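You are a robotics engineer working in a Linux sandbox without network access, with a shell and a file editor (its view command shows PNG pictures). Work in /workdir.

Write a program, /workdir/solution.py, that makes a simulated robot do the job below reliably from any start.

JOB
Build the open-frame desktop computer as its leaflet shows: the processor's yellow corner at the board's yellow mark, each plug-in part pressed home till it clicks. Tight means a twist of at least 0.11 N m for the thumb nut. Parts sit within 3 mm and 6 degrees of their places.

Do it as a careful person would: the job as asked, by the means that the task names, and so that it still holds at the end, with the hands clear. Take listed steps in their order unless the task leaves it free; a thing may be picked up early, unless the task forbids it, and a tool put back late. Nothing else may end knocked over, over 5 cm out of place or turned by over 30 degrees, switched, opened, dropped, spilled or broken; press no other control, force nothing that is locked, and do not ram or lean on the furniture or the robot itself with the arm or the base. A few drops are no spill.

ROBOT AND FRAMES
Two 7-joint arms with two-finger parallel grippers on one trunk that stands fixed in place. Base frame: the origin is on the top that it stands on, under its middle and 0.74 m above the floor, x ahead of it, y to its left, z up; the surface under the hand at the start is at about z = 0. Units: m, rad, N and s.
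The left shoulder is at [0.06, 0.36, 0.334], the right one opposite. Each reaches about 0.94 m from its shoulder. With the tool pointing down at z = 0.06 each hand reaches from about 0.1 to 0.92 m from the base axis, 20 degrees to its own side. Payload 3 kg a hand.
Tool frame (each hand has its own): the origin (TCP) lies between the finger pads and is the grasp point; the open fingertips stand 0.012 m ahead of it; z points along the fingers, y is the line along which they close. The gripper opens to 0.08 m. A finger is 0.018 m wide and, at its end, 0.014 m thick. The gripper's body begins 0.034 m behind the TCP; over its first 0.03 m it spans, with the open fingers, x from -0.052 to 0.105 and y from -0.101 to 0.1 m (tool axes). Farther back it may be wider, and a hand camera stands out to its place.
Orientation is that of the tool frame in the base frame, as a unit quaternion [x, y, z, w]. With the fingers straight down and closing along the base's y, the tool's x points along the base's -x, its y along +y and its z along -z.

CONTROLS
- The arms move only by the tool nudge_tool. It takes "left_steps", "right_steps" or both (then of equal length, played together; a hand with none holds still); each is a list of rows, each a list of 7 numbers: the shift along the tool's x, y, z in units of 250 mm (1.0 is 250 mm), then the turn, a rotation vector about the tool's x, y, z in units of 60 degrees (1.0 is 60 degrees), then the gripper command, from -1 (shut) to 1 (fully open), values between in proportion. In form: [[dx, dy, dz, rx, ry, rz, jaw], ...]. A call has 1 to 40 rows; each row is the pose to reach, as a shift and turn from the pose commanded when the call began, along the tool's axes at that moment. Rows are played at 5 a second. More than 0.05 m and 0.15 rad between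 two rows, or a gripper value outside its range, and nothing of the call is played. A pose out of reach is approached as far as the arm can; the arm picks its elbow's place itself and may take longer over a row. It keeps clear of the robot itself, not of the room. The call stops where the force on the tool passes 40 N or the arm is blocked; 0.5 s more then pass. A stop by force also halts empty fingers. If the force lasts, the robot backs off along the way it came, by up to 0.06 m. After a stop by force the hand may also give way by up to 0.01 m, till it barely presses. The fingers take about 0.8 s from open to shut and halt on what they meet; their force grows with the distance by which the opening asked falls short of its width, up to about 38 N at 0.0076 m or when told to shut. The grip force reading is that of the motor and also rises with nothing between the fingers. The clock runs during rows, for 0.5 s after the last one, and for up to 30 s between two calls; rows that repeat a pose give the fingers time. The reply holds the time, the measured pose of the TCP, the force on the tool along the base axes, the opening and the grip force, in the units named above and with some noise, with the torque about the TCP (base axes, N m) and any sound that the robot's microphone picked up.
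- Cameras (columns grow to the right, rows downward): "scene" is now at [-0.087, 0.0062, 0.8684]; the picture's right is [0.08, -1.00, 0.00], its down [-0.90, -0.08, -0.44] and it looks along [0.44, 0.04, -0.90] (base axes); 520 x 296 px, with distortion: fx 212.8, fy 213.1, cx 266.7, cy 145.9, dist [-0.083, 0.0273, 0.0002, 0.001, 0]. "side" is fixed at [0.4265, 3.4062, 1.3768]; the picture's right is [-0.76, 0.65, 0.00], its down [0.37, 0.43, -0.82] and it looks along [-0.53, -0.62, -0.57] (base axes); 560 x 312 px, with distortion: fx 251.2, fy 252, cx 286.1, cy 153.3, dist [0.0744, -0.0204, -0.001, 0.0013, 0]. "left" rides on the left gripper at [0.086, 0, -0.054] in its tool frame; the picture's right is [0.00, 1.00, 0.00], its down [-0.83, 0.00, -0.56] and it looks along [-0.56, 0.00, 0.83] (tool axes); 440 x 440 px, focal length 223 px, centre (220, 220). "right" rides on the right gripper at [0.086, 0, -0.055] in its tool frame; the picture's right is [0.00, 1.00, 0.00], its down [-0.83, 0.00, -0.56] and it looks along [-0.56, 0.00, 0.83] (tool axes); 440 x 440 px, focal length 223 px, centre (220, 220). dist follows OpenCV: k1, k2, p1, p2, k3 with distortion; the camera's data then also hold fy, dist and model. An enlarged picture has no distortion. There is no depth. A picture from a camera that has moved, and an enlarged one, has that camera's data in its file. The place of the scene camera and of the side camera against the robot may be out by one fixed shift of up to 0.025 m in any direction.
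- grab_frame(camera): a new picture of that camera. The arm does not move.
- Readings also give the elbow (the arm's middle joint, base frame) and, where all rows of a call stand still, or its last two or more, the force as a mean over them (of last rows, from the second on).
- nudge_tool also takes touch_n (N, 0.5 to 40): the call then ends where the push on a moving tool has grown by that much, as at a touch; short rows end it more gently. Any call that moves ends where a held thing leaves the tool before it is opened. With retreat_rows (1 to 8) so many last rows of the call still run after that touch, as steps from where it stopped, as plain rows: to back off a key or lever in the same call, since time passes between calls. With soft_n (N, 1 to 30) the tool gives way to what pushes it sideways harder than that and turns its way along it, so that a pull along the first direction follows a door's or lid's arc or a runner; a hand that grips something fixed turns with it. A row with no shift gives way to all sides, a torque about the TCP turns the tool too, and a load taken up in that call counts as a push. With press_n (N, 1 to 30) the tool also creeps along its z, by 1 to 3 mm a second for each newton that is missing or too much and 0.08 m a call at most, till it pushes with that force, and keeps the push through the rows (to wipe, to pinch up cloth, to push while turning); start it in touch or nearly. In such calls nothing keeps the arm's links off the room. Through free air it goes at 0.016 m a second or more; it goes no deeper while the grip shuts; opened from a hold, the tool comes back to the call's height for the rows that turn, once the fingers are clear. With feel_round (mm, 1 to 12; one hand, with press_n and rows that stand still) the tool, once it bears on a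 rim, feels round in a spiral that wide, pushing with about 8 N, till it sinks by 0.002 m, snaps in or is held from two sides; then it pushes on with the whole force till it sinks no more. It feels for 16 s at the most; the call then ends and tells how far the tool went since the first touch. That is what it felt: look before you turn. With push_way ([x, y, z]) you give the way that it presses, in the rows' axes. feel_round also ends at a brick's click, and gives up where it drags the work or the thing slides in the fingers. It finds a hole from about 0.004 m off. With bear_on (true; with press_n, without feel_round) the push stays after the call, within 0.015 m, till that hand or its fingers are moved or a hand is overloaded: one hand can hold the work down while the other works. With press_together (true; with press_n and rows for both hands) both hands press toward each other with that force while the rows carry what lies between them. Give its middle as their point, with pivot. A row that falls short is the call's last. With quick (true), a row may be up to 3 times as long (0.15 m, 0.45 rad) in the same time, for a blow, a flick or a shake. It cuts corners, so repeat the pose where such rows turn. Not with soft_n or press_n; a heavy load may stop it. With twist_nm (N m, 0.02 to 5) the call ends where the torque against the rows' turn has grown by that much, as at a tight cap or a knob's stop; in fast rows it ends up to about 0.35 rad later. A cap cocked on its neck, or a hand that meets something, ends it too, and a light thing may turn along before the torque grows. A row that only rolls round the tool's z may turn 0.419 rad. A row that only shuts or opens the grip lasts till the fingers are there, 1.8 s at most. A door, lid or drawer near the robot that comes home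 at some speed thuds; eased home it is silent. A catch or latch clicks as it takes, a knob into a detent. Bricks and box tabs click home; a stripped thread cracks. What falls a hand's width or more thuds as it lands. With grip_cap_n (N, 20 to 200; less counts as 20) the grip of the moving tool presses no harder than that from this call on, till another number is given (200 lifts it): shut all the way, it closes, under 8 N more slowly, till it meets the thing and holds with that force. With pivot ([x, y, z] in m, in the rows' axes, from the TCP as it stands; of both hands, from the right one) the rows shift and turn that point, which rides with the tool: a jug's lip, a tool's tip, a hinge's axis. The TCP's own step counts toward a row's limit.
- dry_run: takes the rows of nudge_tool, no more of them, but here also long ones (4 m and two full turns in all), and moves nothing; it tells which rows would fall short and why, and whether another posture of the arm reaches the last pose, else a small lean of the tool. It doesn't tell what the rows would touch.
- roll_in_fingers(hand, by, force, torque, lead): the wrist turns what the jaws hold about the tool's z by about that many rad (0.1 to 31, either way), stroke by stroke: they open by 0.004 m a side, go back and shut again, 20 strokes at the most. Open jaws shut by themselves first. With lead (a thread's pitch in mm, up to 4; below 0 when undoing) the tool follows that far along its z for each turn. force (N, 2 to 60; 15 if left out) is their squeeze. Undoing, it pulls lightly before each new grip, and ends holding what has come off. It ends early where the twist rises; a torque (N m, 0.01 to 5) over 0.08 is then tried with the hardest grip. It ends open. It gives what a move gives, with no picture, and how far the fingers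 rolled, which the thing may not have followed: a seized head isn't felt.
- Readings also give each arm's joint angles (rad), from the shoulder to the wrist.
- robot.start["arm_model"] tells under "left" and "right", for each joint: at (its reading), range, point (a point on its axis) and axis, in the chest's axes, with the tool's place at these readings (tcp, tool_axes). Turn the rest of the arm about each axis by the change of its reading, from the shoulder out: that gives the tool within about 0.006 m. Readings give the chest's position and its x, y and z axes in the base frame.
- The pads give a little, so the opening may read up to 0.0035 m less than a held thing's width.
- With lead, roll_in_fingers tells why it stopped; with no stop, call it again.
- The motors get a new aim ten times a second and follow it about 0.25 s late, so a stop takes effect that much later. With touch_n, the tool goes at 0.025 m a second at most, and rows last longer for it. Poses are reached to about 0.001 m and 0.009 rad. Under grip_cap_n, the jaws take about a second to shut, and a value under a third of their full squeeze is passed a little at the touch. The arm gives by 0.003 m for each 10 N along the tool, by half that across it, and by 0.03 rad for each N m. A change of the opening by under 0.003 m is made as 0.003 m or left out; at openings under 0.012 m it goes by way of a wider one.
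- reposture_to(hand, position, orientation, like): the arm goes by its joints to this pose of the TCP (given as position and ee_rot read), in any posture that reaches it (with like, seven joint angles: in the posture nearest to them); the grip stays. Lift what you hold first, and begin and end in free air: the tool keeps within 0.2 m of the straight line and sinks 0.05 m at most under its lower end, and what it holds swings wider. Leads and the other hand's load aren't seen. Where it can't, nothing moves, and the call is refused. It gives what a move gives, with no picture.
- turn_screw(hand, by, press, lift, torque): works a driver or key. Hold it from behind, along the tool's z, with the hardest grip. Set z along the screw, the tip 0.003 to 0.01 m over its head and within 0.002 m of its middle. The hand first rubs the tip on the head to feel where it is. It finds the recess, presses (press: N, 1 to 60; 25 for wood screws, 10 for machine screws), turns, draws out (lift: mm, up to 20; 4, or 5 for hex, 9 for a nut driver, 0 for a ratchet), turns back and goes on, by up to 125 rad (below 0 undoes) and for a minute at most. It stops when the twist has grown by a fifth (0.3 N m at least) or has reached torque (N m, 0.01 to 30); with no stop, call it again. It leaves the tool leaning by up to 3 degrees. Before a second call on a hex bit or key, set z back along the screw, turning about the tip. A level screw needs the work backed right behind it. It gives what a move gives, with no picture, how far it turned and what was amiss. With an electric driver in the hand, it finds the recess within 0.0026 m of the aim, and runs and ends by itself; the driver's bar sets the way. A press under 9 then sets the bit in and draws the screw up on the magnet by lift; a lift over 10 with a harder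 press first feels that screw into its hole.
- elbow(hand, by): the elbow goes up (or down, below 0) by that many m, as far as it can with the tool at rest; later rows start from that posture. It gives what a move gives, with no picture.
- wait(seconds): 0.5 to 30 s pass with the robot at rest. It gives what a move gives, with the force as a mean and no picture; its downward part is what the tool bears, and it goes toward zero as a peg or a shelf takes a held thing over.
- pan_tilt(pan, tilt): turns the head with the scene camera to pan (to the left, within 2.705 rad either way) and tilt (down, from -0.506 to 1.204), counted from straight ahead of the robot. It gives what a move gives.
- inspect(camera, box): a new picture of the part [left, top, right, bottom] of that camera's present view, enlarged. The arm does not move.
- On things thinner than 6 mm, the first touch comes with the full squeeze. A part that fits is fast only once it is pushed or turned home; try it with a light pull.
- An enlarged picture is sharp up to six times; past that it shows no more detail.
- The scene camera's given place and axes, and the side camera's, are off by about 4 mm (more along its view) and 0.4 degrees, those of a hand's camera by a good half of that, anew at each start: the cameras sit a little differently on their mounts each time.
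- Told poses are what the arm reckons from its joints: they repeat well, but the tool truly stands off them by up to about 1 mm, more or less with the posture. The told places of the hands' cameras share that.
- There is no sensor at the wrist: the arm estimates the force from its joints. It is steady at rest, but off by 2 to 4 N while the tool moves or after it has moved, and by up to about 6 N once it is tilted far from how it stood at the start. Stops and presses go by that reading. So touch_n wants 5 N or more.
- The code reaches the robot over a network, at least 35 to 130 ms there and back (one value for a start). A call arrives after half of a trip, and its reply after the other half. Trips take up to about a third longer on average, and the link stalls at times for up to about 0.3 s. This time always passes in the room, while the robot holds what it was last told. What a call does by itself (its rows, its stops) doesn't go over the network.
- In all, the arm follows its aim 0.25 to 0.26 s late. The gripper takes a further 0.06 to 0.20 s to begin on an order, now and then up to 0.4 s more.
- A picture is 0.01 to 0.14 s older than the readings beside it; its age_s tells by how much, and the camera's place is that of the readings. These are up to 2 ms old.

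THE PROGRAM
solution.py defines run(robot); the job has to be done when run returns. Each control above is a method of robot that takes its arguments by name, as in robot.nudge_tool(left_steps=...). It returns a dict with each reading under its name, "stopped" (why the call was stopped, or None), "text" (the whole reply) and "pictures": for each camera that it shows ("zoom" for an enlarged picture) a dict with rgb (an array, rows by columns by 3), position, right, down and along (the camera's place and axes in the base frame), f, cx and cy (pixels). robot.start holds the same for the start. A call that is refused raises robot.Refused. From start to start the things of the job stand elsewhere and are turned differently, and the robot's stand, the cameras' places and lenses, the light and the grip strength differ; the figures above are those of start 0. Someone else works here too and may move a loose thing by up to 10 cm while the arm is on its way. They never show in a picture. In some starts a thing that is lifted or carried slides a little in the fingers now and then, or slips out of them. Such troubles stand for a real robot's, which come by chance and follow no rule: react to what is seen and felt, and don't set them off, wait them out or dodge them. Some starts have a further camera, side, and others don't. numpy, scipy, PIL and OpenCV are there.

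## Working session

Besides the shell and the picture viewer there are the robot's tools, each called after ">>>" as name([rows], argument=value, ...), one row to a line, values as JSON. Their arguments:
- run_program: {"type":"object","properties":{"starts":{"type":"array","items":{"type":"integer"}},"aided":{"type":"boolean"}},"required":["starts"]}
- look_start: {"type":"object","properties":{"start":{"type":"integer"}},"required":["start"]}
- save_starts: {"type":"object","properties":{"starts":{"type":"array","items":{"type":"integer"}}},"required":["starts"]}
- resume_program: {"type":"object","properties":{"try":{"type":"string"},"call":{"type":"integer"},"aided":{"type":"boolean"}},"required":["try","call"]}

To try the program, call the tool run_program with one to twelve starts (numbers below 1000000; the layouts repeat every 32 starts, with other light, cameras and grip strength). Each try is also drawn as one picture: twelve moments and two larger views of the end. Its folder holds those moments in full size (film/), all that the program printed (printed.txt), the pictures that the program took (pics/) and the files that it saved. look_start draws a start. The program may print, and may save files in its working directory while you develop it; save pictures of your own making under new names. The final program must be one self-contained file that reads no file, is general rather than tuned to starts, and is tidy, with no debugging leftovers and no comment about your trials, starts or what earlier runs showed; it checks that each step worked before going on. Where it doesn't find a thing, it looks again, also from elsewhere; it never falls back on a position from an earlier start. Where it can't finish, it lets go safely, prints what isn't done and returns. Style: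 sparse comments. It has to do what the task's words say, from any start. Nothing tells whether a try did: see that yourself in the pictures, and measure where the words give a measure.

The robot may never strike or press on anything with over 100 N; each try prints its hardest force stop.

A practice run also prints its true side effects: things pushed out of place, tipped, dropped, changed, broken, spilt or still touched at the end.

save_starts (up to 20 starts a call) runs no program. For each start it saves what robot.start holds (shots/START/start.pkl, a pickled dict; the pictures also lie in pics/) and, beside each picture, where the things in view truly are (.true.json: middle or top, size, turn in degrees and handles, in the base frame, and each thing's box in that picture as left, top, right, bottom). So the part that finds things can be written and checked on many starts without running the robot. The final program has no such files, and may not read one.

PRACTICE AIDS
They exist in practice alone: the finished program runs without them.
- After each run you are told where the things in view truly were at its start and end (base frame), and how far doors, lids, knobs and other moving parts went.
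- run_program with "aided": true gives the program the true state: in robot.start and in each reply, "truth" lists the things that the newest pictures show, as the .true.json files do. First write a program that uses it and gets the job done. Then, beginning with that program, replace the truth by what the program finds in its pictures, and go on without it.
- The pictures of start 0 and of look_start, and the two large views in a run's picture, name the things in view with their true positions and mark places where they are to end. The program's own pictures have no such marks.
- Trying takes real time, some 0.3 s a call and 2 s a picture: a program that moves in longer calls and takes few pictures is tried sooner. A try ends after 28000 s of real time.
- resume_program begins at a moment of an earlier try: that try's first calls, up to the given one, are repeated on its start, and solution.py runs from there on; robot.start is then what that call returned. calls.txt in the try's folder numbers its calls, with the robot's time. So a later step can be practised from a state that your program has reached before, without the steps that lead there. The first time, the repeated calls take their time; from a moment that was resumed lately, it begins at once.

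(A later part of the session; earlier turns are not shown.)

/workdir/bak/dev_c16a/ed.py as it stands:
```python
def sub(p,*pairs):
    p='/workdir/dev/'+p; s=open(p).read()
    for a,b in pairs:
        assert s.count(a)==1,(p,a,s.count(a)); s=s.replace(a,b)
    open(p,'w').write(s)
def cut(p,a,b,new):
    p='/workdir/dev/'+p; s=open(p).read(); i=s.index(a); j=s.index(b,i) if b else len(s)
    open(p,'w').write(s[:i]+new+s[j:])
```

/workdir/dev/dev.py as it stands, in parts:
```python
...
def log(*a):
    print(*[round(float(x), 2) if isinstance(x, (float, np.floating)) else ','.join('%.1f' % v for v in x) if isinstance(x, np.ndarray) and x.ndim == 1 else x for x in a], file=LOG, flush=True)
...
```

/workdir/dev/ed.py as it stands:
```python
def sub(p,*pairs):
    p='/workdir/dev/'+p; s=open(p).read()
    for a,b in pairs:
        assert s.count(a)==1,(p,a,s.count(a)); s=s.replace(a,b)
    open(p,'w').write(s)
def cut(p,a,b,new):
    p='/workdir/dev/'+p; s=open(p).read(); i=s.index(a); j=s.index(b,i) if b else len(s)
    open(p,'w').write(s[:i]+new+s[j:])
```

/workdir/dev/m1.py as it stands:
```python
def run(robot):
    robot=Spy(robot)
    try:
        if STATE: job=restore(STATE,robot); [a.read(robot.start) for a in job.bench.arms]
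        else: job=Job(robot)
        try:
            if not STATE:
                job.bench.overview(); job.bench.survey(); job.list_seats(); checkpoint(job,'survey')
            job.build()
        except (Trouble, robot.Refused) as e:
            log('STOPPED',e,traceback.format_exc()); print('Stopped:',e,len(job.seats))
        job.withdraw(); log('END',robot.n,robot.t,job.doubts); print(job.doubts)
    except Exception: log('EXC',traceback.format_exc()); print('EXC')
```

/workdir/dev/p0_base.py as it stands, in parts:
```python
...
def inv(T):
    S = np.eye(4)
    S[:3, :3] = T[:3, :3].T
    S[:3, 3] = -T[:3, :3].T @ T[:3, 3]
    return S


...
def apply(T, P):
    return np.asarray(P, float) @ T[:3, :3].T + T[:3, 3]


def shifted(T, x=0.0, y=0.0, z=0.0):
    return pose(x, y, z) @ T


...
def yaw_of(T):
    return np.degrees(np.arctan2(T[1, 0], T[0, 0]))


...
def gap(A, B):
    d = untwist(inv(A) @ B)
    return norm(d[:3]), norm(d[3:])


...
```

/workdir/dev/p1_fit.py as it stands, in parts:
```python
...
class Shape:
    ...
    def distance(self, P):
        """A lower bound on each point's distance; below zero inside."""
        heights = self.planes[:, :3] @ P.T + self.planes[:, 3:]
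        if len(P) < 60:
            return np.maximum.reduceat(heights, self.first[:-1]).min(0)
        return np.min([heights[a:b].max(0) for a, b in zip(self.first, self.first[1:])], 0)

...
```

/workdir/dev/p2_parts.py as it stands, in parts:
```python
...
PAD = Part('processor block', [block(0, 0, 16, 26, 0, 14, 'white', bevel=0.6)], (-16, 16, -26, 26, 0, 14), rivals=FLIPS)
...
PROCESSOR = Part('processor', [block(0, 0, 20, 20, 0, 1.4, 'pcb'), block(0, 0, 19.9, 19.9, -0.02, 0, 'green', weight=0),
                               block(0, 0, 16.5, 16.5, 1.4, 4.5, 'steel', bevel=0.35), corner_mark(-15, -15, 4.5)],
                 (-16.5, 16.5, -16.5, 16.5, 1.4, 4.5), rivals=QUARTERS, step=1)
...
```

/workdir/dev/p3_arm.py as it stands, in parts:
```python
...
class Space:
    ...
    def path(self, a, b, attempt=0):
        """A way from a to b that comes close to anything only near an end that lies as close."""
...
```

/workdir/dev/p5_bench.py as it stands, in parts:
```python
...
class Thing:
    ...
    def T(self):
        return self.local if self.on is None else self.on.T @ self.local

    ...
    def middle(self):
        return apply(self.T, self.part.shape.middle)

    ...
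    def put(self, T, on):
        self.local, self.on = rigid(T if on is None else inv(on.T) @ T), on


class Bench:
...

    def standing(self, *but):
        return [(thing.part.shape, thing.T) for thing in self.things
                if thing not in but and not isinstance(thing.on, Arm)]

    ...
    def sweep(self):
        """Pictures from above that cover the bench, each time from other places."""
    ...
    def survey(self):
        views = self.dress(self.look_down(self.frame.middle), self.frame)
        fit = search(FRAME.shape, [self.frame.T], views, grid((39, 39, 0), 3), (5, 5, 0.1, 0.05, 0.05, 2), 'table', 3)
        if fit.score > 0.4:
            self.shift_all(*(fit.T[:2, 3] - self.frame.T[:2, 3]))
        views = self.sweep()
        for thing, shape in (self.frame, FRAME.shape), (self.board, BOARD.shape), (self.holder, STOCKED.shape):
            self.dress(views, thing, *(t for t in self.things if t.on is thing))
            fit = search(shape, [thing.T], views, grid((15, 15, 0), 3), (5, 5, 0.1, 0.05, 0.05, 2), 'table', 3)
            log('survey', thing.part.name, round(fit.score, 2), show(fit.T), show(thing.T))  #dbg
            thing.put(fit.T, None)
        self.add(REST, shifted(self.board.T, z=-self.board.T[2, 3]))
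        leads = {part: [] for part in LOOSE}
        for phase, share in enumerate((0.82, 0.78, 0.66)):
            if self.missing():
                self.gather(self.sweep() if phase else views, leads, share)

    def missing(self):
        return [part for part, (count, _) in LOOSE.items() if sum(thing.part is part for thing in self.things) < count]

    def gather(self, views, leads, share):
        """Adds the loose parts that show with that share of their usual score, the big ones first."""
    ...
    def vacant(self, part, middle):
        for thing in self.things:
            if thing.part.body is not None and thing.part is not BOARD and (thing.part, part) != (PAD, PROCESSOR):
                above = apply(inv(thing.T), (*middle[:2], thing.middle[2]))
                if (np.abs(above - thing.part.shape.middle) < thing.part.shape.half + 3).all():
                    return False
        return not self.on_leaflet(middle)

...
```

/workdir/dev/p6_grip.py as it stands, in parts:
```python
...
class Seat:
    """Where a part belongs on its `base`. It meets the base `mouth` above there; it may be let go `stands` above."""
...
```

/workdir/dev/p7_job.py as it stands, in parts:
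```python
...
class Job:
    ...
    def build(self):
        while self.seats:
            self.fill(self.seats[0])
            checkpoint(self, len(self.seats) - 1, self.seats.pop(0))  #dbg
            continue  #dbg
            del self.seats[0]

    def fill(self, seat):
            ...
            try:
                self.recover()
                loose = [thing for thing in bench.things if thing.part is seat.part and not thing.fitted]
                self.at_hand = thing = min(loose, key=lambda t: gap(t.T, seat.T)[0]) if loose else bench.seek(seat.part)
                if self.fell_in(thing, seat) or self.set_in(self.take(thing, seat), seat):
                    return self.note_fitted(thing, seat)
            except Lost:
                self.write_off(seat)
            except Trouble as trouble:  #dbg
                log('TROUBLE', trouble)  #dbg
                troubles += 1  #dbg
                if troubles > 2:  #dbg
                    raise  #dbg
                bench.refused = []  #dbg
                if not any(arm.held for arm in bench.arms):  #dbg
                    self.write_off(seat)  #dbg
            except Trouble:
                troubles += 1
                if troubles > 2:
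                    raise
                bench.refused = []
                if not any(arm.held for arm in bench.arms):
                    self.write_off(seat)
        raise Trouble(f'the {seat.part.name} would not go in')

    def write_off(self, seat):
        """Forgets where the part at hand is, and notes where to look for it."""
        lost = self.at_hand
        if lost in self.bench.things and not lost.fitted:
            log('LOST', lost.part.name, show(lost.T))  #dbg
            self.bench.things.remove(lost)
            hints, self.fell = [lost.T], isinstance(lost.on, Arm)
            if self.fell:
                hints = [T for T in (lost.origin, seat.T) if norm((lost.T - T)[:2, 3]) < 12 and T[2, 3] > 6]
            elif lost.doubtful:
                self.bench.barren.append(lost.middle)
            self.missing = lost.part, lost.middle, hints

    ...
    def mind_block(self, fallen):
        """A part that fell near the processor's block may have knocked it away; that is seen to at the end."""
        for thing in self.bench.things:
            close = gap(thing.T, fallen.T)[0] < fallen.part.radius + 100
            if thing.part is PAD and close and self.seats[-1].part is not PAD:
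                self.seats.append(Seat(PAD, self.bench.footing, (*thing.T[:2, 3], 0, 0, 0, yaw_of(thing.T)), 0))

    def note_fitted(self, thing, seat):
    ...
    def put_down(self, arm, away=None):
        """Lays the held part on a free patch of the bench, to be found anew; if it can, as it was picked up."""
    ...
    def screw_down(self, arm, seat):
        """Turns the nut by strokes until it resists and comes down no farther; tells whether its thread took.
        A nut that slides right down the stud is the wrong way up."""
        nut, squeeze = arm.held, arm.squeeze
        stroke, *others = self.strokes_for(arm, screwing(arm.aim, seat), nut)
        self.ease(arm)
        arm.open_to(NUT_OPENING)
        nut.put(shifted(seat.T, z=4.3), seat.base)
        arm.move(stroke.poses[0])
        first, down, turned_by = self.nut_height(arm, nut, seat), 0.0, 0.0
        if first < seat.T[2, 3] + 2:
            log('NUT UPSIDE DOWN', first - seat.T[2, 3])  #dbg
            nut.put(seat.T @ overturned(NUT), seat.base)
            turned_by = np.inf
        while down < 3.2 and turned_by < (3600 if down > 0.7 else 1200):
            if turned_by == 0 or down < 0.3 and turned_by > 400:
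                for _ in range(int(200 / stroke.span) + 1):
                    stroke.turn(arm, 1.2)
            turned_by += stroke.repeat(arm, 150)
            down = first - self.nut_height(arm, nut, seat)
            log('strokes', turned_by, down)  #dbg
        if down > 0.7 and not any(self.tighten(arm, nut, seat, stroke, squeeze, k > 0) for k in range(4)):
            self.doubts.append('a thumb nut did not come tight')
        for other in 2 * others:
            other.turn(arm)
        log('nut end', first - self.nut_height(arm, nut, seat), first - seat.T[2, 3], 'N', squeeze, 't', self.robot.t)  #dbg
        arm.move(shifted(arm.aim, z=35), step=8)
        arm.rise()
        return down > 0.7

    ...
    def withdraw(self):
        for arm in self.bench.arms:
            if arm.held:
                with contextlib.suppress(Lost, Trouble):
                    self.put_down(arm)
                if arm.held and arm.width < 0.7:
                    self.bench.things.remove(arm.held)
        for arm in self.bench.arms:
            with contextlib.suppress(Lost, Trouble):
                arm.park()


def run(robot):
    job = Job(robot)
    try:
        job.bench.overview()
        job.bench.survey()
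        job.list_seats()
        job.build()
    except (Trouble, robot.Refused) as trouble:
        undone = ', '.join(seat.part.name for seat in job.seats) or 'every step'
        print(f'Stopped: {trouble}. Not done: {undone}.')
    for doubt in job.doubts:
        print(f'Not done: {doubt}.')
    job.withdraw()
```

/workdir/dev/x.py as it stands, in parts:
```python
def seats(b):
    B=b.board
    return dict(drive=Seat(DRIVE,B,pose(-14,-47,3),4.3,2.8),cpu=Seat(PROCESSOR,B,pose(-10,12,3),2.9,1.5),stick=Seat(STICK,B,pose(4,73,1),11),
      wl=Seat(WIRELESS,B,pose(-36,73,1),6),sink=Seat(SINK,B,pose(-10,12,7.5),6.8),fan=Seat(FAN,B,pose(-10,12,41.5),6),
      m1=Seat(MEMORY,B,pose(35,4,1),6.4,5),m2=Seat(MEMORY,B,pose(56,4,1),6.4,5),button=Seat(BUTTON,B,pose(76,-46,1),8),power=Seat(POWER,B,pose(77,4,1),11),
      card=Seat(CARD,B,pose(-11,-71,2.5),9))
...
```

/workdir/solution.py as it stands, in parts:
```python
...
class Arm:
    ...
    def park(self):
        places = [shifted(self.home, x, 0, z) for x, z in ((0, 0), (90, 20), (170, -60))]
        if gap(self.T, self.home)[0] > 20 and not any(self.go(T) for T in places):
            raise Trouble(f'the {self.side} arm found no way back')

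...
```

```bash
cd /workdir && for d in runs/041_start12 runs/042_start44 runs/038_start7 runs/035_start39 runs/042_start46 runs/041_start6; do echo == $d; sed -n '/checkpoint 10 /,/checkpoint 9 /p' $d/log.txt | grep -v -E 'option|REFUSED|rivals|^base|regard' | cut -c1-170 | head -22; done; ls runs/045_start71 | grep -v pk; cat runs/045_start71/printed.txt | head
```

```text
== runs/041_start12
== checkpoint 10 call 1131 t 2233.9 real 1749
plan processor 13.1 left grip -12.3,0.0,13.7,180.0,0.0,180.0 depth 2.8 open 49.0 396.3,-13.9,13.7,-180.0,0.0,-174.4 None
  tipped 0.63 410.9,-17.1,12.4,-0.6,-2.6,5.6 plain 0.43
locate processor 0.63 0.44 410.9,-17.1,12.4,-0.6,-2.6,5.6 moved 2.3,-4.4,12.4,-0.4,-2.6,-0.0
locate processor block 0.82 0.45 422.6,1.0,-1.2,0.0,-0.0,125.7 moved 2.8,0.8,-1.2,0.0,0.0,-0.3
locate processor 0.71 0.4 410.0,-16.8,14.3,0.2,-0.1,5.0 moved -0.8,0.3,1.9,0.6,2.5,-0.5
room 3.29
width 31.9 for 33.0 N 36.9 0.0,0.3,0.1
rise 0.0 depth 2.5
#1167 nudge_tool {'touch_n': 7} z 46.5 F 0.2,0.9,1.6 Mz 0.39 w 31.9 stopped in row 5 (left hand): TOUCH (on line)
lowered 0 0 -0.1,-0.3,0.7 1.2
== checkpoint 9 call 1171 t 2291.3 real 1798
== runs/042_start44
== checkpoint 10 call 1236 t 2304.2 real 1861
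plan processor 13.08 left grip -12.3,0.0,13.7,180.0,0.0,180.0 depth 2.8 open 49.0 397.9,-15.2,13.7,180.0,0.0,-175.0 None
  tipped 0.6 410.5,-17.8,11.2,-4.4,3.5,3.7 plain 0.47
locate processor 0.6 0.34 410.5,-17.8,11.2,-4.4,3.5,3.7 moved 0.5,-3.5,11.2,-4.7,3.2,-1.1
locate processor block 0.75 0.3 422.9,0.7,-1.0,-0.0,0.0,125.4 moved 1.5,2.2,-1.0,-0.0,-0.0,-0.5
locate processor 0.66 0.3 410.0,-17.1,15.0,0.1,-0.2,4.8 moved -0.6,0.5,3.9,4.7,-3.4,0.9
room 3.68
width 31.7 for 33.0 N 41.7 0.3,0.0,0.3
rise 0.0 depth 2.5
#1272 nudge_tool {'touch_n': 7} z 48.1 F 1.1,2.5,-1.1 Mz 0.04 w 31.7 stopped in row 4 (left hand): TOUCH (on line)
lowered 0 0 0.1,0.3,1.8 -0.8
== checkpoint 9 call 1276 t 2359.1 real 1914
== runs/038_start7
== checkpoint 10 call 1158 t 2184.0 real 1701
pinches 3.7,3.9,5.6,3.9,7.7,8.2,18.4,21.3,19.2,5.6,8.1,7.7
excess inf 5 rough 19.43
plan processor 19.43 left grip -17.8,17.0,14.9,-177.3,-1.7,137.8 depth 8.16 open 23.04 466.8,-1.9,14.9,-177.3,-1.7,133.4 None
  tipped 0.77 484.3,-23.3,14.4,0.1,-2.3,-4.3 plain 0.6
locate processor 0.77 0.46 484.3,-23.3,14.4,0.1,-2.3,-4.3 moved 0.9,-3.1,14.4,-0.0,-2.3,0.1
locate processor block 0.52 0.39 477.9,-37.2,-1.6,-0.0,0.0,112.1 moved 1.3,1.2,-1.6,0.0,-0.0,-0.3
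locate processor 0.62 0.43 484.3,-23.4,14.1,-0.1,-1.9,-4.3 moved 0.0,-0.1,-0.4,-0.2,0.4,-0.1
room 4.36
width 0.0 for 13.35 N 30.5 0.3,0.5,0.0
LOST processor 484.3,-23.4,14.1,-0.1,-1.9,-4.3
FOUND processor 0.85 490.4,-31.2,13.6,-0.0,0.0,-3.4 490.4,-31.2,15.9
plan processor 12.96 left grip -12.3,0.0,13.7,180.0,0.0,180.0 depth 2.8 open 49.0 478.2,-30.5,27.3,-180.0,-0.0,176.6 None
locate processor 0.78 0.45 490.7,-30.5,15.5,0.0,-0.0,-3.6 moved 0.2,0.8,1.9,0.0,-0.0,-0.2
locate processor block 0.65 0.27 477.7,-37.2,-3.5,-0.1,-0.0,111.5 moved -0.2,-0.0,-2.0,0.0,-0.0,-0.6
locate processor 0.72 0.44 490.8,-30.6,14.8,0.1,0.1,-3.5 moved 0.1,-0.1,-0.7,0.1,0.1,0.0
room 5.97
width 31.7 for 33.0 N 44.3 0.2,-0.3,0.6
rise 3.2 depth 3.0
lowered 0 0 -0.0,-0.0,2.8 -0.7
locate processor 0.68 0.36 286.5,-129.0,32.9,0.1,0.0,0.8 moved -0.2,0.4,-0.8,0.1,0.0,0.2
sits -0.1,0.4,-0.8,0.1,0.0,0.2
== runs/035_start39
== runs/042_start46
== checkpoint 10 call 1078 t 2003.1 real 1578
pinches 3.9,3.7,3.5,5.5,6.5,8.3,7.5,6.3,7.5,6.9,6.0,11.0,4.9,10.0,6.4,9.5,14.2,6.6,9.6,11.2,8.9,14.5,8.1,19.0
excess 6.08 5 rough 4.06
plan processor 4.06 left grip 2.3,0.0,13.8,180.0,1.7,0.2 depth 8.91 open 42.05 508.3,187.5,13.8,180.0,1.7,80.2 None
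  tipped 0.79 506.9,185.3,8.9,0.3,23.2,78.7 plain 0.37
locate processor 0.79 0.36 506.9,185.3,8.9,0.3,23.2,78.7 moved -0.9,1.0,8.7,-22.7,4.5,-1.3
pinches 1.4,1.9,1.5,2.5,1.9,3.2,3.1,3.1,4.2,1.8,1.8,4.6,5.6,2.6,1.8,4.8,5.6,1.9,5.1,1.8,4.4,1.6,3.1,3.1
excess 5.22 5 rough 1.93
plan processor 1.93 left grip -3.4,0.0,4.8,179.8,-22.8,0.0 depth 21.3 open 49.03 506.6,184.1,14.7,180.0,0.4,78.6 None
locate processor 0.76 0.34 506.8,185.3,8.8,1.0,23.5,78.8 moved -0.1,-0.0,-0.2,-0.2,0.7,-0.2
locate processor 0.62 0.42 506.7,185.2,8.4,0.3,22.7,78.6 moved -0.1,-0.1,-0.3,0.7,-0.8,0.1
room 2.94
width 39.3 for 40.03 N 32.4 0.0,0.3,0.2
PUT DOWN processor
#1102 nudge_tool {'touch_n': 6} z 13.6 F 0.9,-2.0,1.2 Mz 0.07 w 39.3 stopped in row 9 (left hand): TOUCH (on line)
LOST processor 481.1,279.4,8.0,0.4,22.9,168.3
FOUND processor 1.08 481.9,279.5,0.9,0.0,-0.0,168.6 481.9,279.5,3.2
plan processor 9.31 left grip 0.0,0.0,13.7,180.0,0.0,-90.0 depth 2.8 open 49.0 481.9,279.5,14.6,-180.0,0.0,78.6 None
locate processor 0.82 0.44 481.5,279.5,0.9,-0.0,0.0,168.5 moved -0.4,0.0,-0.1,0.0,-0.0,-0.1
locate processor 0.7 0.43 481.6,279.3,0.4,0.1,0.2,168.5 moved 0.0,-0.1,-0.5,-0.1,-0.1,0.0
room 2.8
width 31.8 for 33.0 N 33.1 -0.6,0.1,-0.1
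== runs/041_start6
== checkpoint 10 call 992 t 1778.8 real 1401
plan processor 10.35 right grip 0.0,4.1,13.7,180.0,0.0,-90.0 depth 2.8 open 49.0 517.2,105.9,13.7,180.0,0.0,-58.8 None
  tipped 0.73 516.8,103.9,7.8,-18.0,3.3,30.4 plain 0.28
locate processor 0.73 0.37 516.8,103.9,7.8,-18.0,3.3,30.4 moved -2.7,2.2,7.7,-17.2,-6.4,-0.3
locate processor block 0.8 0.2 516.1,64.7,0.7,0.0,-0.1,102.4 moved -1.5,0.5,0.7,0.1,0.0,-0.2
plan processor 9.88 right grip 0.0,4.1,13.7,180.0,0.0,-90.0 depth 2.8 open 49.0 513.3,111.2,19.5,176.5,-18.0,-58.6 None
  tipped 0.72 517.0,103.8,8.0,-18.9,3.3,30.3 plain 0.72
locate processor 0.72 0.17 517.0,103.8,8.0,-19.0,3.5,30.3 moved 0.2,-0.0,0.2,-0.9,-0.3,-0.0
locate processor 0.55 0.25 517.0,103.9,8.1,-19.3,3.2,30.3 moved -0.0,0.0,0.1,-0.1,-0.4,0.1
room 4.08
width 31.7 for 33.0 N 43.7 -0.3,0.2,-0.5
rise 3.2 depth 2.0
lowered 0 0 -0.6,0.2,3.4 0.0
locate processor 0.76 0.41 372.0,-34.6,33.0,-0.0,-0.1,-90.0 moved -0.1,0.3,-0.1,-0.1,0.0,0.3
sits -0.3,-0.1,-0.1,-0.0,-0.1,0.3
== checkpoint 9 call 1038 t 1839.0 real 1450
calls.txt
film
film.png
full.txt
log.txt
pics
printed.txt
solution.py
[]
```

```bash
cd /workdir && sed -n '1,6p;470,482p' runs/045_start71/calls.txt | cut -c1-260; grep -c snap runs/045_start71/calls.txt; grep -n "part is PAD\|part is part\|part is seat.part" dev/p*.py | cut -c1-170
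```

```text
1 1.0 s nudge_tool
2 3.0 s reposture_to
3 4.9 s reposture_to
4 6.0 s wait
5 6.0 s inspect
6 7.4 s reposture_to
470 728.1 s nudge_tool
471 728.9 s nudge_tool
472 729.8 s nudge_tool
473 732.2 s nudge_tool
474 733.1 s nudge_tool
475 734.9 s nudge_tool
476 735.6 s nudge_tool
477 736.8 s nudge_tool
478 738.6 s nudge_tool
479 739.6 s nudge_tool
480 741.1 s nudge_tool
481 742.2 s wait
482 742.2 s inspect
0
dev/p5_bench.py:170:        return [part for part, (count, _) in LOOSE.items() if sum(thing.part is part for thing in self.things) < count]
dev/p7_job.py:78:        if seat.part is PAD:
dev/p7_job.py:79:            self.at_hand = next(thing for thing in bench.things if thing.part is PAD)
dev/p7_job.py:84:                loose = [thing for thing in bench.things if thing.part is seat.part and not thing.fitted]
dev/p7_job.py:135:            if thing.part is PAD and close and self.seats[-1].part is not PAD:
dev/p7_job.py:152:        if thing.part is PAD:
dev/p7_job.py:565:        if seat.part is PAD:
```

```bash
cd /workdir && python3 - <<'E'
import sys; sys.path.insert(0,'dev')
from ed import *
sub('p5_bench.py',("""    def standing(self, *but):""","""    def all(self, part):
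        return [thing for thing in self.things if thing.part is part]

    def standing(self, *but):"""),
("if sum(thing.part is part for thing in self.things) < count]","if len(self.all(part)) < count]"),
("""                self.gather(self.sweep() if phase else views, leads, share)
""","""                self.gather(self.sweep() if phase else views, leads, share)
        for pad, processor in zip(self.all(PAD), self.all(PROCESSOR)):
            if PAD.shape.distance(apply(inv(pad.T), [(*processor.middle[:2], 7)]))[0] < 6:
                processor.put(shifted(processor.T, z=14 - processor.T[2, 3]), None)
"""),
("(thing.part, part) != (PAD, PROCESSOR)","{thing.part, part} != {PAD, PROCESSOR}"))
sub('p7_job.py',("self.at_hand = next(thing for thing in bench.things if thing.part is PAD)","self.at_hand = bench.all(PAD)[0]"),
("[thing for thing in bench.things if thing.part is seat.part and not thing.fitted]","[thing for thing in bench.all(seat.part) if not thing.fitted]"),
("""        for thing in self.bench.things:
            close = gap(thing.T, fallen.T)[0] < fallen.part.radius + 100
            if thing.part is PAD and close and self.seats[-1].part is not PAD:
                self.seats.append(Seat(PAD, self.bench.footing, (*thing.T[:2, 3], 0, 0, 0, yaw_of(thing.T)), 0))
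""","""        for pad in self.bench.all(PAD):
            if gap(pad.T, fallen.T)[0] < fallen.part.radius + 100 and self.seats[-1].part is not PAD:
                self.seats.append(Seat(PAD, self.bench.footing, (*pad.T[:2, 3], 0, 0, 0, yaw_of(pad.T)), 0))
"""),
("""            if self.fell:
                hints =""","""            if self.fell:
                print(f'The {lost.part.name} slipped out of the fingers; looking for it.')
                hints ="""),
("""        job.build()
    except""","""        job.build()
        print('Every part is in its place.')
    except"""))
E
sed -n '/^def run/,$p' dev/p7_job.py; grep -n "fell" dev/p7_job.py
```

```text
def run(robot):
    job = Job(robot)
    try:
        job.bench.overview()
        job.bench.survey()
        job.list_seats()
        job.build()
        print('Every part is in its place.')
    except (Trouble, robot.Refused) as trouble:
        undone = ', '.join(seat.part.name for seat in job.seats) or 'every step'
        print(f'Stopped: {trouble}. Not done: {undone}.')
    for doubt in job.doubts:
        print(f'Not done: {doubt}.')
    job.withdraw()

54:        self.at_hand, self.missing, self.fell, self.moves = None, None, False, 0
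86:                if self.fell_in(thing, seat) or self.set_in(self.take(thing, seat), seat):
113:            hints, self.fell = [lost.T], isinstance(lost.on, Arm)
114:            if self.fell:
129:            if self.fell and found.part.radius > 35:
133:        """A part that fell near the processor's block may have knocked it away; that is seen to at the end."""
149:    def fell_in(self, thing, seat):
```

```bash
cd /workdir && sed -i 's/doubts/undone/g' dev/p7_job.py dev/m*.py dev/dev.py && python3 - <<'E'
import sys; sys.path.insert(0,'dev')
from ed import *
cut('p7_job.py',"        print('Every part is in its place.')",None,"""    except Exception as trouble:
        print(f'Stopped: {trouble}.')
        job.undone += [f'placing the {seat.part.name}' for seat in job.seats] or ['every step']
    job.withdraw()
    print(f'Not done: {", ".join(job.undone)}.' if job.undone else 'The computer is built.')
""")
sub('p7_job.py',("'a thumb nut did not come tight'","'tightening a thumb nut'"),
("""            except Trouble as trouble:  #dbg
                log('TROUBLE', trouble)  #dbg
                troubles += 1  #dbg
                if troubles > 2:  #dbg
                    raise  #dbg
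                bench.refused = []  #dbg
                if not any(arm.held for arm in bench.arms):  #dbg
                    self.write_off(seat)  #dbg
            except Trouble:
""","""            except (Trouble, self.robot.Refused):
                log('TROUBLE', traceback.format_exc()[-300:].split('\\n')[-2])  #dbg
"""),
("""                with contextlib.suppress(Lost, Trouble):
                    self.put_down(arm)""","""                with contextlib.suppress(Lost, Trouble, self.robot.Refused):
                    self.put_down(arm)"""),
("""            with contextlib.suppress(Lost, Trouble):
                arm.park()""","""            with contextlib.suppress(Lost, Trouble, self.robot.Refused):
                arm.park()"""))
E
python3 mk.py final; python3 unused.py | grep -v 'unused local'; awk 'length>120' solution.py; cat dev/m7.py; python3 mk.py dev m1.py
```

```text
unused global run
import os
RNG = None
class Dropper:
    """forces one drop per seat"""
    when = None; count = 0
def truth_of(robot, tag):
    out = {}
    for cam in ('left', 'right', 'scene'):
        r = robot.grab_frame(camera=cam)
        for t in r.get('truth', []): out[(t['name'], tuple(t['centre']))] = t
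    json.dump(list(out.values()), open('%03d_truth.json' % robot.n, 'w'))
    return list(out.values())
def force_drop(arm):
    Dropper.when = None
    d = np.r_[RNG.normal(size=2) * 6, 0] * (arm.T[2, 3] > 75) * RNG.integers(2)
    log('DROP', arm.held.part.name, show(arm.held.T))
    a = arm.aim
    rows = [(shifted(a, *d * k), min(80, arm.width + 16)) for k in (1, 2, 2, 2)]
    steps = [[*(untwist(inv(a) @ T) / np.repeat([250, 60], 3)).tolist(), float(j) / 40 - 1] for T, j in rows]
    arm.read(arm.robot.nudge_tool(**{arm.side + '_steps': steps})); arm.aim = arm.T; arm.jaw = rows[-1][1]
    raise Lost
_play, _follow, _seek, _lower, _regard = Arm.play, Arm.follow, Bench.seek, Job.lower, Job.regard
def play(self, rows, **o):
    r = _play(self, rows, **o)
    if self.held and Dropper.when == 'lift' and o.get('touch_n') == 25: force_drop(self)
    return r
def follow(self, path, T):
    if self.held and Dropper.when == 'transit' and Dropper.count:
        q = path[0] + RNG.uniform(0.1, 1) * (path[1] - path[0]) if len(path) > 2 or RNG.random() < 2 else path[1]
        _follow(self, [path[0], q], self.chain.tools(q)[0]); force_drop(self)
    return _follow(self, path, T)
def regard(self, arm):
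    Dropper.count += 1
    if Dropper.when == 'risen': force_drop(arm)
    return _regard(self, arm)
def lower(self, arm, seat, *a):
    if Dropper.when == 'seat': force_drop(arm)
    return _lower(self, arm, seat, *a)
def seek(self, part, *a):
    t0 = time.time()
    try: thing = _seek(self, part, *a)
    except Trouble: thing = None
    tr = truth_of(self.robot, 'seek')
    ref = thing.middle if thing else (a[0] if a else np.zeros(3))
    same = sorted([t for t in tr if part.name in t['name']], key=lambda t: norm(1000 * np.array(t['centre']) - ref))
    log('SEEK', part.name, 'real %.0f' % (time.time() - t0), thing and thing.middle, thing and tilt_of(thing.T), 'TRUE', *([same[0]['name'], 1000 * np.array(same[0]['centre']), same[0].get('tilt'), same[0].get('yaw')] if same else [[t['name'] for t in tr]]))
    if thing is None: raise Trouble('not found ' + part.name)
    return thing
def screw_down(self, arm, seat):
    self.ease(arm); arm.open_to(NUT_OPENING); seat.local = seat.local @ pose(z=4.3); arm.held.put(seat.T, seat.base)
    arm.move(shifted(arm.aim, z=35), step=8); arm.rise(); return True
Arm.play, Arm.follow, Bench.seek, Job.lower, Job.regard, Job.screw_down = play, follow, seek, lower, regard, screw_down
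def run(robot):
    global RNG
    robot = Spy(robot)
    RNG = np.random.default_rng(int(1e4 * abs(robot.start['right_position'][0])) + SEED)
    try:
        if STATE: job = restore(STATE, robot); [a.read(robot.start) for a in job.bench.arms]
        else: job = Job(robot); job.bench.overview(); job.bench.survey(); job.list_seats(); checkpoint(job, 'survey')
        while job.seats:
            seat = job.seats[0]
            chance = {SPACER: 0.5, NUT: 0.5, BOARD: 0.3}.get(seat.part, 0.8)
            Dropper.when, Dropper.count = RNG.choice(['lift', 'risen', 'transit', 'seat'], p=[.2, .25, .45, .1]) if RNG.random() < chance else None, 0
            try: job.fill(seat)
            except (Trouble, robot.Refused) as e:
                log('STOPPED', seat.part.name, e, traceback.format_exc()); print('Stopped:', e, len(job.seats))
                Dropper.when = None; job.withdraw()
                if seat.part in (SPACER, BOARD): break
            job.seats.pop(0); checkpoint(job, len(job.seats))
        job.withdraw(); log('END', robot.n, robot.t)
    except Exception: log('EXC', traceback.format_exc()); print('EXC')
SEED = 0
```

>>> run_program(starts=[66,68,70,74,76,78,79,103])

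```text
start 66: the program ran to its end; ended at 3087 s after 1746 calls; force stops 0; side effects: none; picture: runs/046_start66/film.png
truly, at the start (base frame, m): open computer frame middle [0.271, -0.052, 0.019], turned 86.0 degrees; main board middle [0.34, 0.173, 0.036], turned -92.0 degrees; brass spacer middle [0.477, 0.009, 0.007], turned -150.0 degrees; processor middle [0.484, 0.128, 0.002], turned 162.0 degrees; thumb nut middle [0.412, -0.15, 0.005], turned 2.0 degrees; thumb nut middle [0.546, 0.248, 0.005], turned -82.0 degrees; memory module middle [0.41, -0.272, 0.026], turned -95.0 degrees; memory module middle [0.407, -0.31, 0.026], turned -95.0 degrees; graphics card middle [0.288, -0.475, 0.017], turned 29.0 degrees; wireless card middle [0.432, -0.448, 0.025], turned -95.0 degrees; boot stick middle [0.384, -0.444, 0.03], turned -95.0 degrees; power module middle [0.427, -0.357, 0.029], turned -95.0 degrees; power button module middle [0.138, -0.234, 0.008], turned 141.0 degrees; drive module middle [0.533, -0.275, 0.007], turned -107.0 degrees; heat sink middle [0.497, -0.149, 0.02], turned 111.0 degrees; cooling fan middle [0.638, -0.376, 0.007], turned 110.0 degrees
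truly, at the end (base frame, m): open computer frame middle [0.27, -0.052, 0.019], turned 85.0 degrees; main board middle [0.27, -0.052, 0.042], turned 85.0 degrees; brass spacer middle [0.352, 0.017, 0.019], turned -145.0 degrees; brass spacer middle [0.34, -0.134, 0.019], turned -162.0 degrees; processor middle [0.258, -0.061, 0.034], turned -5.0 degrees; thumb nut middle [0.188, -0.122, 0.034], turned 59.0 degrees; thumb nut middle [0.352, 0.017, 0.034], turned -54.0 degrees; thumb nut middle [0.34, -0.134, 0.034], turned -79.0 degrees; thumb nut middle [0.2, 0.029, 0.034], turned 160.0 degrees; memory module middle [0.269, -0.016, 0.048], turned 85.0 degrees; memory module middle [0.271, 0.005, 0.048], turned 85.0 degrees; graphics card middle [0.349, -0.053, 0.067], turned 85.0 degrees; wireless card middle [0.196, -0.082, 0.047], turned 85.0 degrees; boot stick middle [0.198, -0.042, 0.053], turned -94.0 degrees; power module middle [0.273, 0.025, 0.052], turned -94.0 degrees; power button module middle [0.322, 0.02, 0.043], turned -94.0 degrees
The processor slipped out of the fingers; looking for it.
The memory module slipped out of the fingers; looking for it.
[]

start 68: the program ran to its end; ended at 2544 s after 1571 calls; force stops 0; side effects: none; picture: runs/046_start68/film.png
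truly, at the start (base frame, m): open computer frame middle [0.349, -0.046, 0.019], turned -90.0 degrees; main board middle [0.353, 0.181, 0.036], turned -83.0 degrees; brass spacer middle [0.454, 0.143, 0.007], turned -75.0 degrees; brass spacer middle [0.438, 0.301, 0.007], turned 45.0 degrees; brass spacer middle [0.592, 0.194, 0.007], turned -47.0 degrees; processor middle [0.511, 0.113, 0.002], turned -170.0 degrees; thumb nut middle [0.554, 0.197, 0.005], turned -60.0 degrees; thumb nut middle [0.429, 0.34, 0.005], turned -118.0 degrees; memory module middle [0.365, -0.221, 0.026], turned -91.0 degrees; memory module middle [0.364, -0.259, 0.026], turned -91.0 degrees; graphics card middle [0.302, -0.528, 0.01], turned -166.0 degrees; wireless card middle [0.4, -0.395, 0.025], turned -91.0 degrees; boot stick middle [0.352, -0.394, 0.03], turned -91.0 degrees; power module middle [0.388, -0.305, 0.029], turned -91.0 degrees; drive module middle [0.531, -0.343, 0.007], turned -100.0 degrees; heat sink middle [0.504, -0.061, 0.02], turned -179.0 degrees
truly, at the end (base frame, m): open computer frame middle [0.349, -0.044, 0.019], turned -90.0 degrees; main board middle [0.348, -0.044, 0.042], turned -90.0 degrees; brass spacer middle [0.273, 0.033, 0.019], turned -115.0 degrees; brass spacer middle [0.424, -0.12, 0.019], turned -23.0 degrees; brass spacer middle [0.425, 0.032, 0.019], turned -75.0 degrees; processor middle [0.361, -0.035, 0.034], turned -90.0 degrees; thumb nut middle [0.273, -0.12, 0.034], turned -110.0 degrees; thumb nut middle [0.425, -0.12, 0.034], turned 74.0 degrees; thumb nut middle [0.425, 0.032, 0.034], turned -45.0 degrees; memory module middle [0.352, -0.08, 0.048], turned -90.0 degrees; memory module middle [0.352, -0.101, 0.048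], turned -90.0 degrees; graphics card middle [0.27, -0.05, 0.067], turned -90.0 degrees; wireless card middle [0.42, -0.008, 0.047], turned -90.0 degrees; boot stick middle [0.421, -0.048, 0.054], turned -90.0 degrees; power module middle [0.352, -0.122, 0.053], turned -89.0 degrees; power button module middle [0.303, -0.121, 0.043], turned 90.0 degrees
[]

start 70: the program ran to its end; ended at 3525 s after 1903 calls; force stops 0; side effects: none; picture: runs/046_start70/film.png
truly, at the start (base frame, m): open computer frame middle [0.362, -0.045, 0.019], turned -89.0 degrees; main board middle [0.363, 0.181, 0.036], turned -92.0 degrees; brass spacer middle [0.544, 0.207, 0.007], turned 5.0 degrees; brass spacer middle [0.538, -0.005, 0.007], turned -55.0 degrees; brass spacer middle [0.479, 0.183, 0.007], turned 23.0 degrees; brass spacer middle [0.502, 0.381, 0.007], turned -28.0 degrees; processor middle [0.517, 0.105, 0.01], turned 31.0 degrees; thumb nut middle [0.519, 0.329, 0.005], turned 89.0 degrees; memory module middle [0.363, -0.215, 0.026], turned -83.0 degrees; memory module middle [0.368, -0.253, 0.026], turned -83.0 degrees; graphics card middle [0.192, -0.032, 0.01], turned 96.0 degrees; wireless card middle [0.423, -0.382, 0.025], turned -83.0 degrees; boot stick middle [0.375, -0.388, 0.03], turned -83.0 degrees; power module middle [0.399, -0.294, 0.029], turned -83.0 degrees; power button module middle [0.378, -0.163, 0.008], turned 88.0 degrees; drive module middle [0.452, -0.492, 0.007], turned -63.0 degrees
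truly, at the end (base frame, m): open computer frame middle [0.363, -0.043, 0.019], turned -89.0 degrees; main board middle [0.363, -0.043, 0.042], turned -89.0 degrees; brass spacer middle [0.288, -0.12, 0.019], turned 7.0 degrees; brass spacer middle [0.438, 0.034, 0.019], turned -45.0 degrees; brass spacer middle [0.285, 0.032, 0.019], turned 33.0 degrees; brass spacer middle [0.44, -0.118, 0.019], turned -37.0 degrees; processor middle [0.375, -0.033, 0.034], turned -89.0 degrees; thumb nut middle [0.44, -0.118, 0.034], turned -51.0 degrees; thumb nut middle [0.288, -0.12, 0.034], turned -141.0 degrees; thumb nut middle [0.437, 0.034, 0.034], turned 159.0 degrees; memory module middle [0.367, -0.079, 0.048], turned -89.0 degrees; memory module middle [0.367, -0.1, 0.048], turned -89.0 degrees; graphics card middle [0.284, -0.049, 0.067], turned -89.0 degrees; wireless card middle [0.434, -0.006, 0.047], turned -90.0 degrees; boot stick middle [0.436, -0.046, 0.053], turned -89.0 degrees; power module middle [0.368, -0.12, 0.052], turned -89.0 degrees
[]

start 74: the program ran to its end; ended at 2556 s after 1551 calls; force stops 0; side effects: none; picture: runs/046_start74/film.png
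truly, at the start (base frame, m): open computer frame middle [0.349, 0.043, 0.019], turned -86.0 degrees; main board middle [0.283, 0.271, 0.036], turned -95.0 degrees; brass spacer middle [0.422, 0.43, 0.007], turned -42.0 degrees; brass spacer middle [0.576, 0.395, 0.007], turned 131.0 degrees; processor middle [0.478, 0.209, 0.002], turned 79.0 degrees; thumb nut middle [0.463, 0.347, 0.005], turned 103.0 degrees; thumb nut middle [0.47, 0.286, 0.005], turned 11.0 degrees; thumb nut middle [0.538, 0.486, 0.005], turned 59.0 degrees; thumb nut middle [0.529, 0.3, 0.005], turned 1.0 degrees; memory module middle [0.376, -0.147, 0.026], turned -86.0 degrees; memory module middle [0.378, -0.185, 0.026], turned -86.0 degrees; graphics card middle [0.164, -0.213, 0.014], turned -21.0 degrees; wireless card middle [0.425, -0.317, 0.025], turned -86.0 degrees; boot stick middle [0.377, -0.32, 0.03], turned -86.0 degrees; power module middle [0.406, -0.228, 0.029], turned -86.0 degrees; power button module middle [0.345, -0.307, 0.016], turned 69.0 degrees
truly, at the end (base frame, m): open computer frame middle [0.347, 0.046, 0.019], turned -86.0 degrees; main board middle [0.347, 0.045, 0.042], turned -86.0 degrees; brass spacer middle [0.266, 0.116, 0.019], turned -57.0 degrees; brass spacer middle [0.418, 0.126, 0.019], turned 135.0 degrees; processor middle [0.358, 0.056, 0.034], turned -87.0 degrees; thumb nut middle [0.276, -0.035, 0.034], turned 76.0 degrees; thumb nut middle [0.266, 0.116, 0.034], turned -70.0 degrees; thumb nut middle [0.428, -0.025, 0.034], turned -84.0 degrees; thumb nut middle [0.418, 0.126, 0.034], turned 117.0 degrees; memory module middle [0.353, 0.009, 0.048], turned -86.0 degrees; memory module middle [0.354, -0.012, 0.048], turned -86.0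 degrees; graphics card middle [0.269, 0.035, 0.067], turned -86.0 degrees; wireless card middle [0.416, 0.086, 0.047], turned -87.0 degrees; boot stick middle [0.42, 0.046, 0.053], turned -86.0 degrees; power module middle [0.355, -0.032, 0.052], turned -86.0 degrees; power button module middle [0.306, -0.034, 0.043], turned -86.0 degrees
[]

start 76: the program ran to its end; ended at 4022 s after 2380 calls; force stops 0; side effects: none; picture: runs/046_start76/film.png
truly, at the start (base frame, m): open computer frame middle [0.226, -0.012, 0.019], turned -90.0 degrees; main board middle [0.251, 0.226, 0.036], turned -91.0 degrees; brass spacer middle [0.391, 0.212, 0.007], turned 2.0 degrees; brass spacer middle [0.386, 0.053, 0.007], turned 19.0 degrees; processor middle [0.41, -0.017, 0.016], turned 5.0 degrees; thumb nut middle [0.457, 0.198, 0.005], turned 149.0 degrees; memory module middle [0.29, -0.186, 0.026], turned -90.0 degrees; memory module middle [0.29, -0.224, 0.026], turned -90.0 degrees; graphics card middle [0.287, -0.47, 0.01], turned 0.0 degrees; power module middle [0.315, -0.269, 0.029], turned -90.0 degrees; power button module middle [0.005, -0.236, 0.008], turned -126.0 degrees; drive module middle [0.499, -0.291, 0.007], turned -150.0 degrees; heat sink middle [0.46, 0.341, 0.02], turned -121.0 degrees; cooling fan middle [0.399, -0.111, 0.007], turned -99.0 degrees; computer leaflet middle [0.583, -0.01, 0.133], turned -90.0 degrees; processor block middle [0.422, 0.0, 0.007], turned -54.0 degrees
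truly, at the end (base frame, m): open computer frame middle [0.231, -0.009, 0.019], turned -87.0 degrees; main board middle [0.231, -0.009, 0.042], turned -87.0 degrees; brass spacer middle [0.159, -0.089, 0.019], turned -97.0 degrees; brass spacer middle [0.151, 0.062, 0.019], turned 26.0 degrees; processor middle [0.242, 0.002, 0.034], turned -87.0 degrees; thumb nut middle [0.16, -0.089, 0.034], turned -10.0 degrees; thumb nut middle [0.311, -0.08, 0.034], turned 96.0 degrees; thumb nut middle [0.302, 0.072, 0.034], turned -13.0 degrees; thumb nut middle [0.151, 0.063, 0.034], turned 76.0 degrees; memory module middle [0.237, -0.044, 0.048], turned -87.0 degrees; memory module middle [0.238, -0.065, 0.048], turned -87.0 degrees; graphics card middle [0.1, -0.01, 0.018], turned -71.0 degrees; wireless card middle [0.301, 0.031, 0.047], turned -87.0 degrees; boot stick middle [0.304, -0.009, 0.053], turned -87.0 degrees; power module middle [0.239, -0.085, 0.052], turned -87.0 degrees; power button module middle [0.189, -0.087, 0.043], turned -87.0 degrees
Stopped: no grip on the graphics card 1
[]

start 78: the program ran to its end; ended at 3496 s after 2106 calls; force stops 0; side effects: none; picture: runs/046_start78/film.png
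truly, at the start (base frame, m): open computer frame middle [0.353, 0.032, 0.019], turned -89.0 degrees; main board middle [0.324, 0.317, 0.036], turned -100.0 degrees; brass spacer middle [0.451, 0.327, 0.007], turned -130.0 degrees; brass spacer middle [0.487, 0.09, 0.007], turned -18.0 degrees; processor middle [0.507, 0.186, 0.01], turned 79.0 degrees; thumb nut middle [0.391, 0.463, 0.005], turned 15.0 degrees; thumb nut middle [0.501, 0.268, 0.005], turned -143.0 degrees; thumb nut middle [0.519, 0.333, 0.005], turned -120.0 degrees; memory module middle [0.428, -0.138, 0.026], turned -93.0 degrees; memory module middle [0.425, -0.176, 0.026], turned -93.0 degrees; graphics card middle [0.242, -0.26, 0.014], turned -94.0 degrees; wireless card middle [0.456, -0.313, 0.025], turned -93.0 degrees; boot stick middle [0.408, -0.31, 0.03], turned -93.0 degrees; power module middle [0.448, -0.222, 0.029], turned -93.0 degrees; power button module middle [0.157, 0.117, 0.008], turned 72.0 degrees; drive module middle [0.547, -0.274, 0.007], turned 81.0 degrees
truly, at the end (base frame, m): open computer frame middle [0.353, 0.037, 0.019], turned -90.0 degrees; main board middle [0.352, 0.037, 0.042], turned -90.0 degrees; brass spacer middle [0.277, -0.04, 0.019], turned -140.0 degrees; brass spacer middle [0.428, 0.113, 0.019], turned -25.0 degrees; processor middle [0.364, 0.047, 0.034], turned -90.0 degrees; thumb nut middle [0.429, -0.038, 0.034], turned -123.0 degrees; thumb nut middle [0.428, 0.114, 0.034], turned -20.0 degrees; thumb nut middle [0.277, -0.04, 0.034], turned -139.0 degrees; memory module middle [0.356, 0.001, 0.048], turned -89.0 degrees; memory module middle [0.356, -0.02, 0.048], turned -90.0 degrees; graphics card middle [0.274, 0.031, 0.067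], turned -90.0 degrees; wireless card middle [0.423, 0.073, 0.047], turned -90.0 degrees; boot stick middle [0.425, 0.033, 0.053], turned -90.0 degrees; power module middle [0.357, -0.04, 0.052], turned -90.0 degrees; power button module middle [0.307, -0.04, 0.043], turned 90.0 degrees; drive module middle [0.305, 0.05, 0.038], turned 90.0 degrees
[]

start 79: the program ran to its end; ended at 3312 s after 1770 calls; force stops 3, the hardest at 40 N; side effects: none; picture: runs/046_start79/film.png
truly, at the start (base frame, m): open computer frame middle [0.309, 0.036, 0.019], turned 174.0 degrees; main board middle [0.336, 0.275, 0.036], turned -88.0 degrees; brass spacer middle [0.481, 0.256, 0.007], turned 153.0 degrees; brass spacer middle [0.448, 0.276, 0.007], turned -12.0 degrees; processor middle [0.531, 0.185, 0.002], turned -32.0 degrees; thumb nut middle [0.455, 0.086, 0.005], turned 162.0 degrees; thumb nut middle [0.454, 0.208, 0.005], turned -147.0 degrees; thumb nut middle [0.343, 0.39, 0.005], turned -58.0 degrees; thumb nut middle [0.453, 0.162, 0.005], turned 77.0 degrees; memory module middle [0.363, -0.176, 0.026], turned -92.0 degrees; memory module middle [0.362, -0.214, 0.026], turned -92.0 degrees; graphics card middle [0.154, -0.216, 0.014], turned -45.0 degrees; wireless card middle [0.394, -0.35, 0.025], turned -92.0 degrees; boot stick middle [0.346, -0.348, 0.03], turned -92.0 degrees; power module middle [0.385, -0.26, 0.029], turned -92.0 degrees; power button module middle [0.107, -0.071, 0.008], turned -162.0 degrees
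truly, at the end (base frame, m): open computer frame middle [0.312, 0.036, 0.019], turned 174.0 degrees; main board middle [0.311, 0.037, 0.042], turned 174.0 degrees; brass spacer middle [0.396, 0.103, 0.019], turned 161.0 degrees; brass spacer middle [0.38, -0.048, 0.019], turned -26.0 degrees; processor middle [0.32, 0.024, 0.034], turned 174.0 degrees; thumb nut middle [0.396, 0.103, 0.034], turned 144.0 degrees; thumb nut middle [0.245, 0.12, 0.034], turned -133.0 degrees; thumb nut middle [0.228, -0.031, 0.034], turned -91.0 degrees; thumb nut middle [0.379, -0.048, 0.034], turned 127.0 degrees; memory module middle [0.282, 0.036, 0.048], turned 174.0 degrees; memory module middle [0.259, 0.042, 0.039], turned 174.0 degrees; graphics card middle [0.15, -0.2, 0.01], turned -71.0 degrees; wireless card middle [0.339, -0.039, 0.047], turned 174.0 degrees; boot stick middle [0.299, -0.036, 0.053], turned -6.0 degrees; power module middle [0.385, -0.26, 0.029], turned -92.0 degrees; power button module middle [0.5, -0.06, 0.008], turned -163.0 degrees
The heat sink slipped out of the fingers; looking for it.
The memory module slipped out of the fingers; looking for it.
The memory module slipped out of the fingers; looking for it.
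The memory module slipped out of the fingers; looking for it.
The graphics card slipped out of the fingers; looking for it.
Stopped: the memory module would not go in 5
[]

start 103: the program ran to its end; ended at 2515 s after 1551 calls; force stops 0; side effects: none; picture: runs/046_start103/film.png
truly, at the start (base frame, m): open computer frame middle [0.297, -0.141, 0.019], turned 1.0 degrees; main board middle [0.318, 0.131, 0.036], turned -95.0 degrees; brass spacer middle [0.442, 0.096, 0.007], turned 84.0 degrees; processor middle [0.484, -0.024, 0.016], turned -5.0 degrees; thumb nut middle [0.469, 0.216, 0.005], turned -104.0 degrees; thumb nut middle [0.484, 0.139, 0.005], turned 74.0 degrees; memory module middle [0.346, -0.292, 0.026], turned -90.0 degrees; memory module middle [0.346, -0.33, 0.026], turned -90.0 degrees; graphics card middle [0.394, -0.575, 0.01], turned -162.0 degrees; wireless card middle [0.384, -0.465, 0.025], turned -90.0 degrees; boot stick middle [0.336, -0.465, 0.03], turned -90.0 degrees; power module middle [0.371, -0.375, 0.029], turned -90.0 degrees; power button module middle [0.264, -0.365, 0.016], turned -52.0 degrees; drive module middle [0.544, -0.423, 0.007], turned -173.0 degrees; heat sink middle [0.476, -0.124, 0.02], turned -82.0 degrees; cooling fan middle [0.48, -0.23, 0.007], turned -90.0 degrees
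truly, at the end (base frame, m): open computer frame middle [0.296, -0.141, 0.019], turned 1.0 degrees; main board middle [0.297, -0.142, 0.042], turned 1.0 degrees; brass spacer middle [0.374, -0.217, 0.019], turned 57.0 degrees; brass spacer middle [0.222, -0.218, 0.019], turned 178.0 degrees; processor middle [0.287, -0.13, 0.034], turned 1.0 degrees; thumb nut middle [0.373, -0.216, 0.034], turned 170.0 degrees; thumb nut middle [0.372, -0.064, 0.034], turned 42.0 degrees; thumb nut middle [0.221, -0.218, 0.034], turned 81.0 degrees; thumb nut middle [0.22, -0.066, 0.034], turned -23.0 degrees; memory module middle [0.333, -0.137, 0.048], turned 0.0 degrees; memory module middle [0.354, -0.137, 0.048], turned 1.0 degrees; graphics card middle [0.303, -0.22, 0.067], turned 1.0 degrees; wireless card middle [0.26, -0.07, 0.047], turned 1.0 degrees; boot stick middle [0.301, -0.069, 0.053], turned -180.0 degrees; power module middle [0.374, -0.137, 0.052], turned 1.0 degrees; power button module middle [0.374, -0.187, 0.043], turned 1.0 degrees
[]
```

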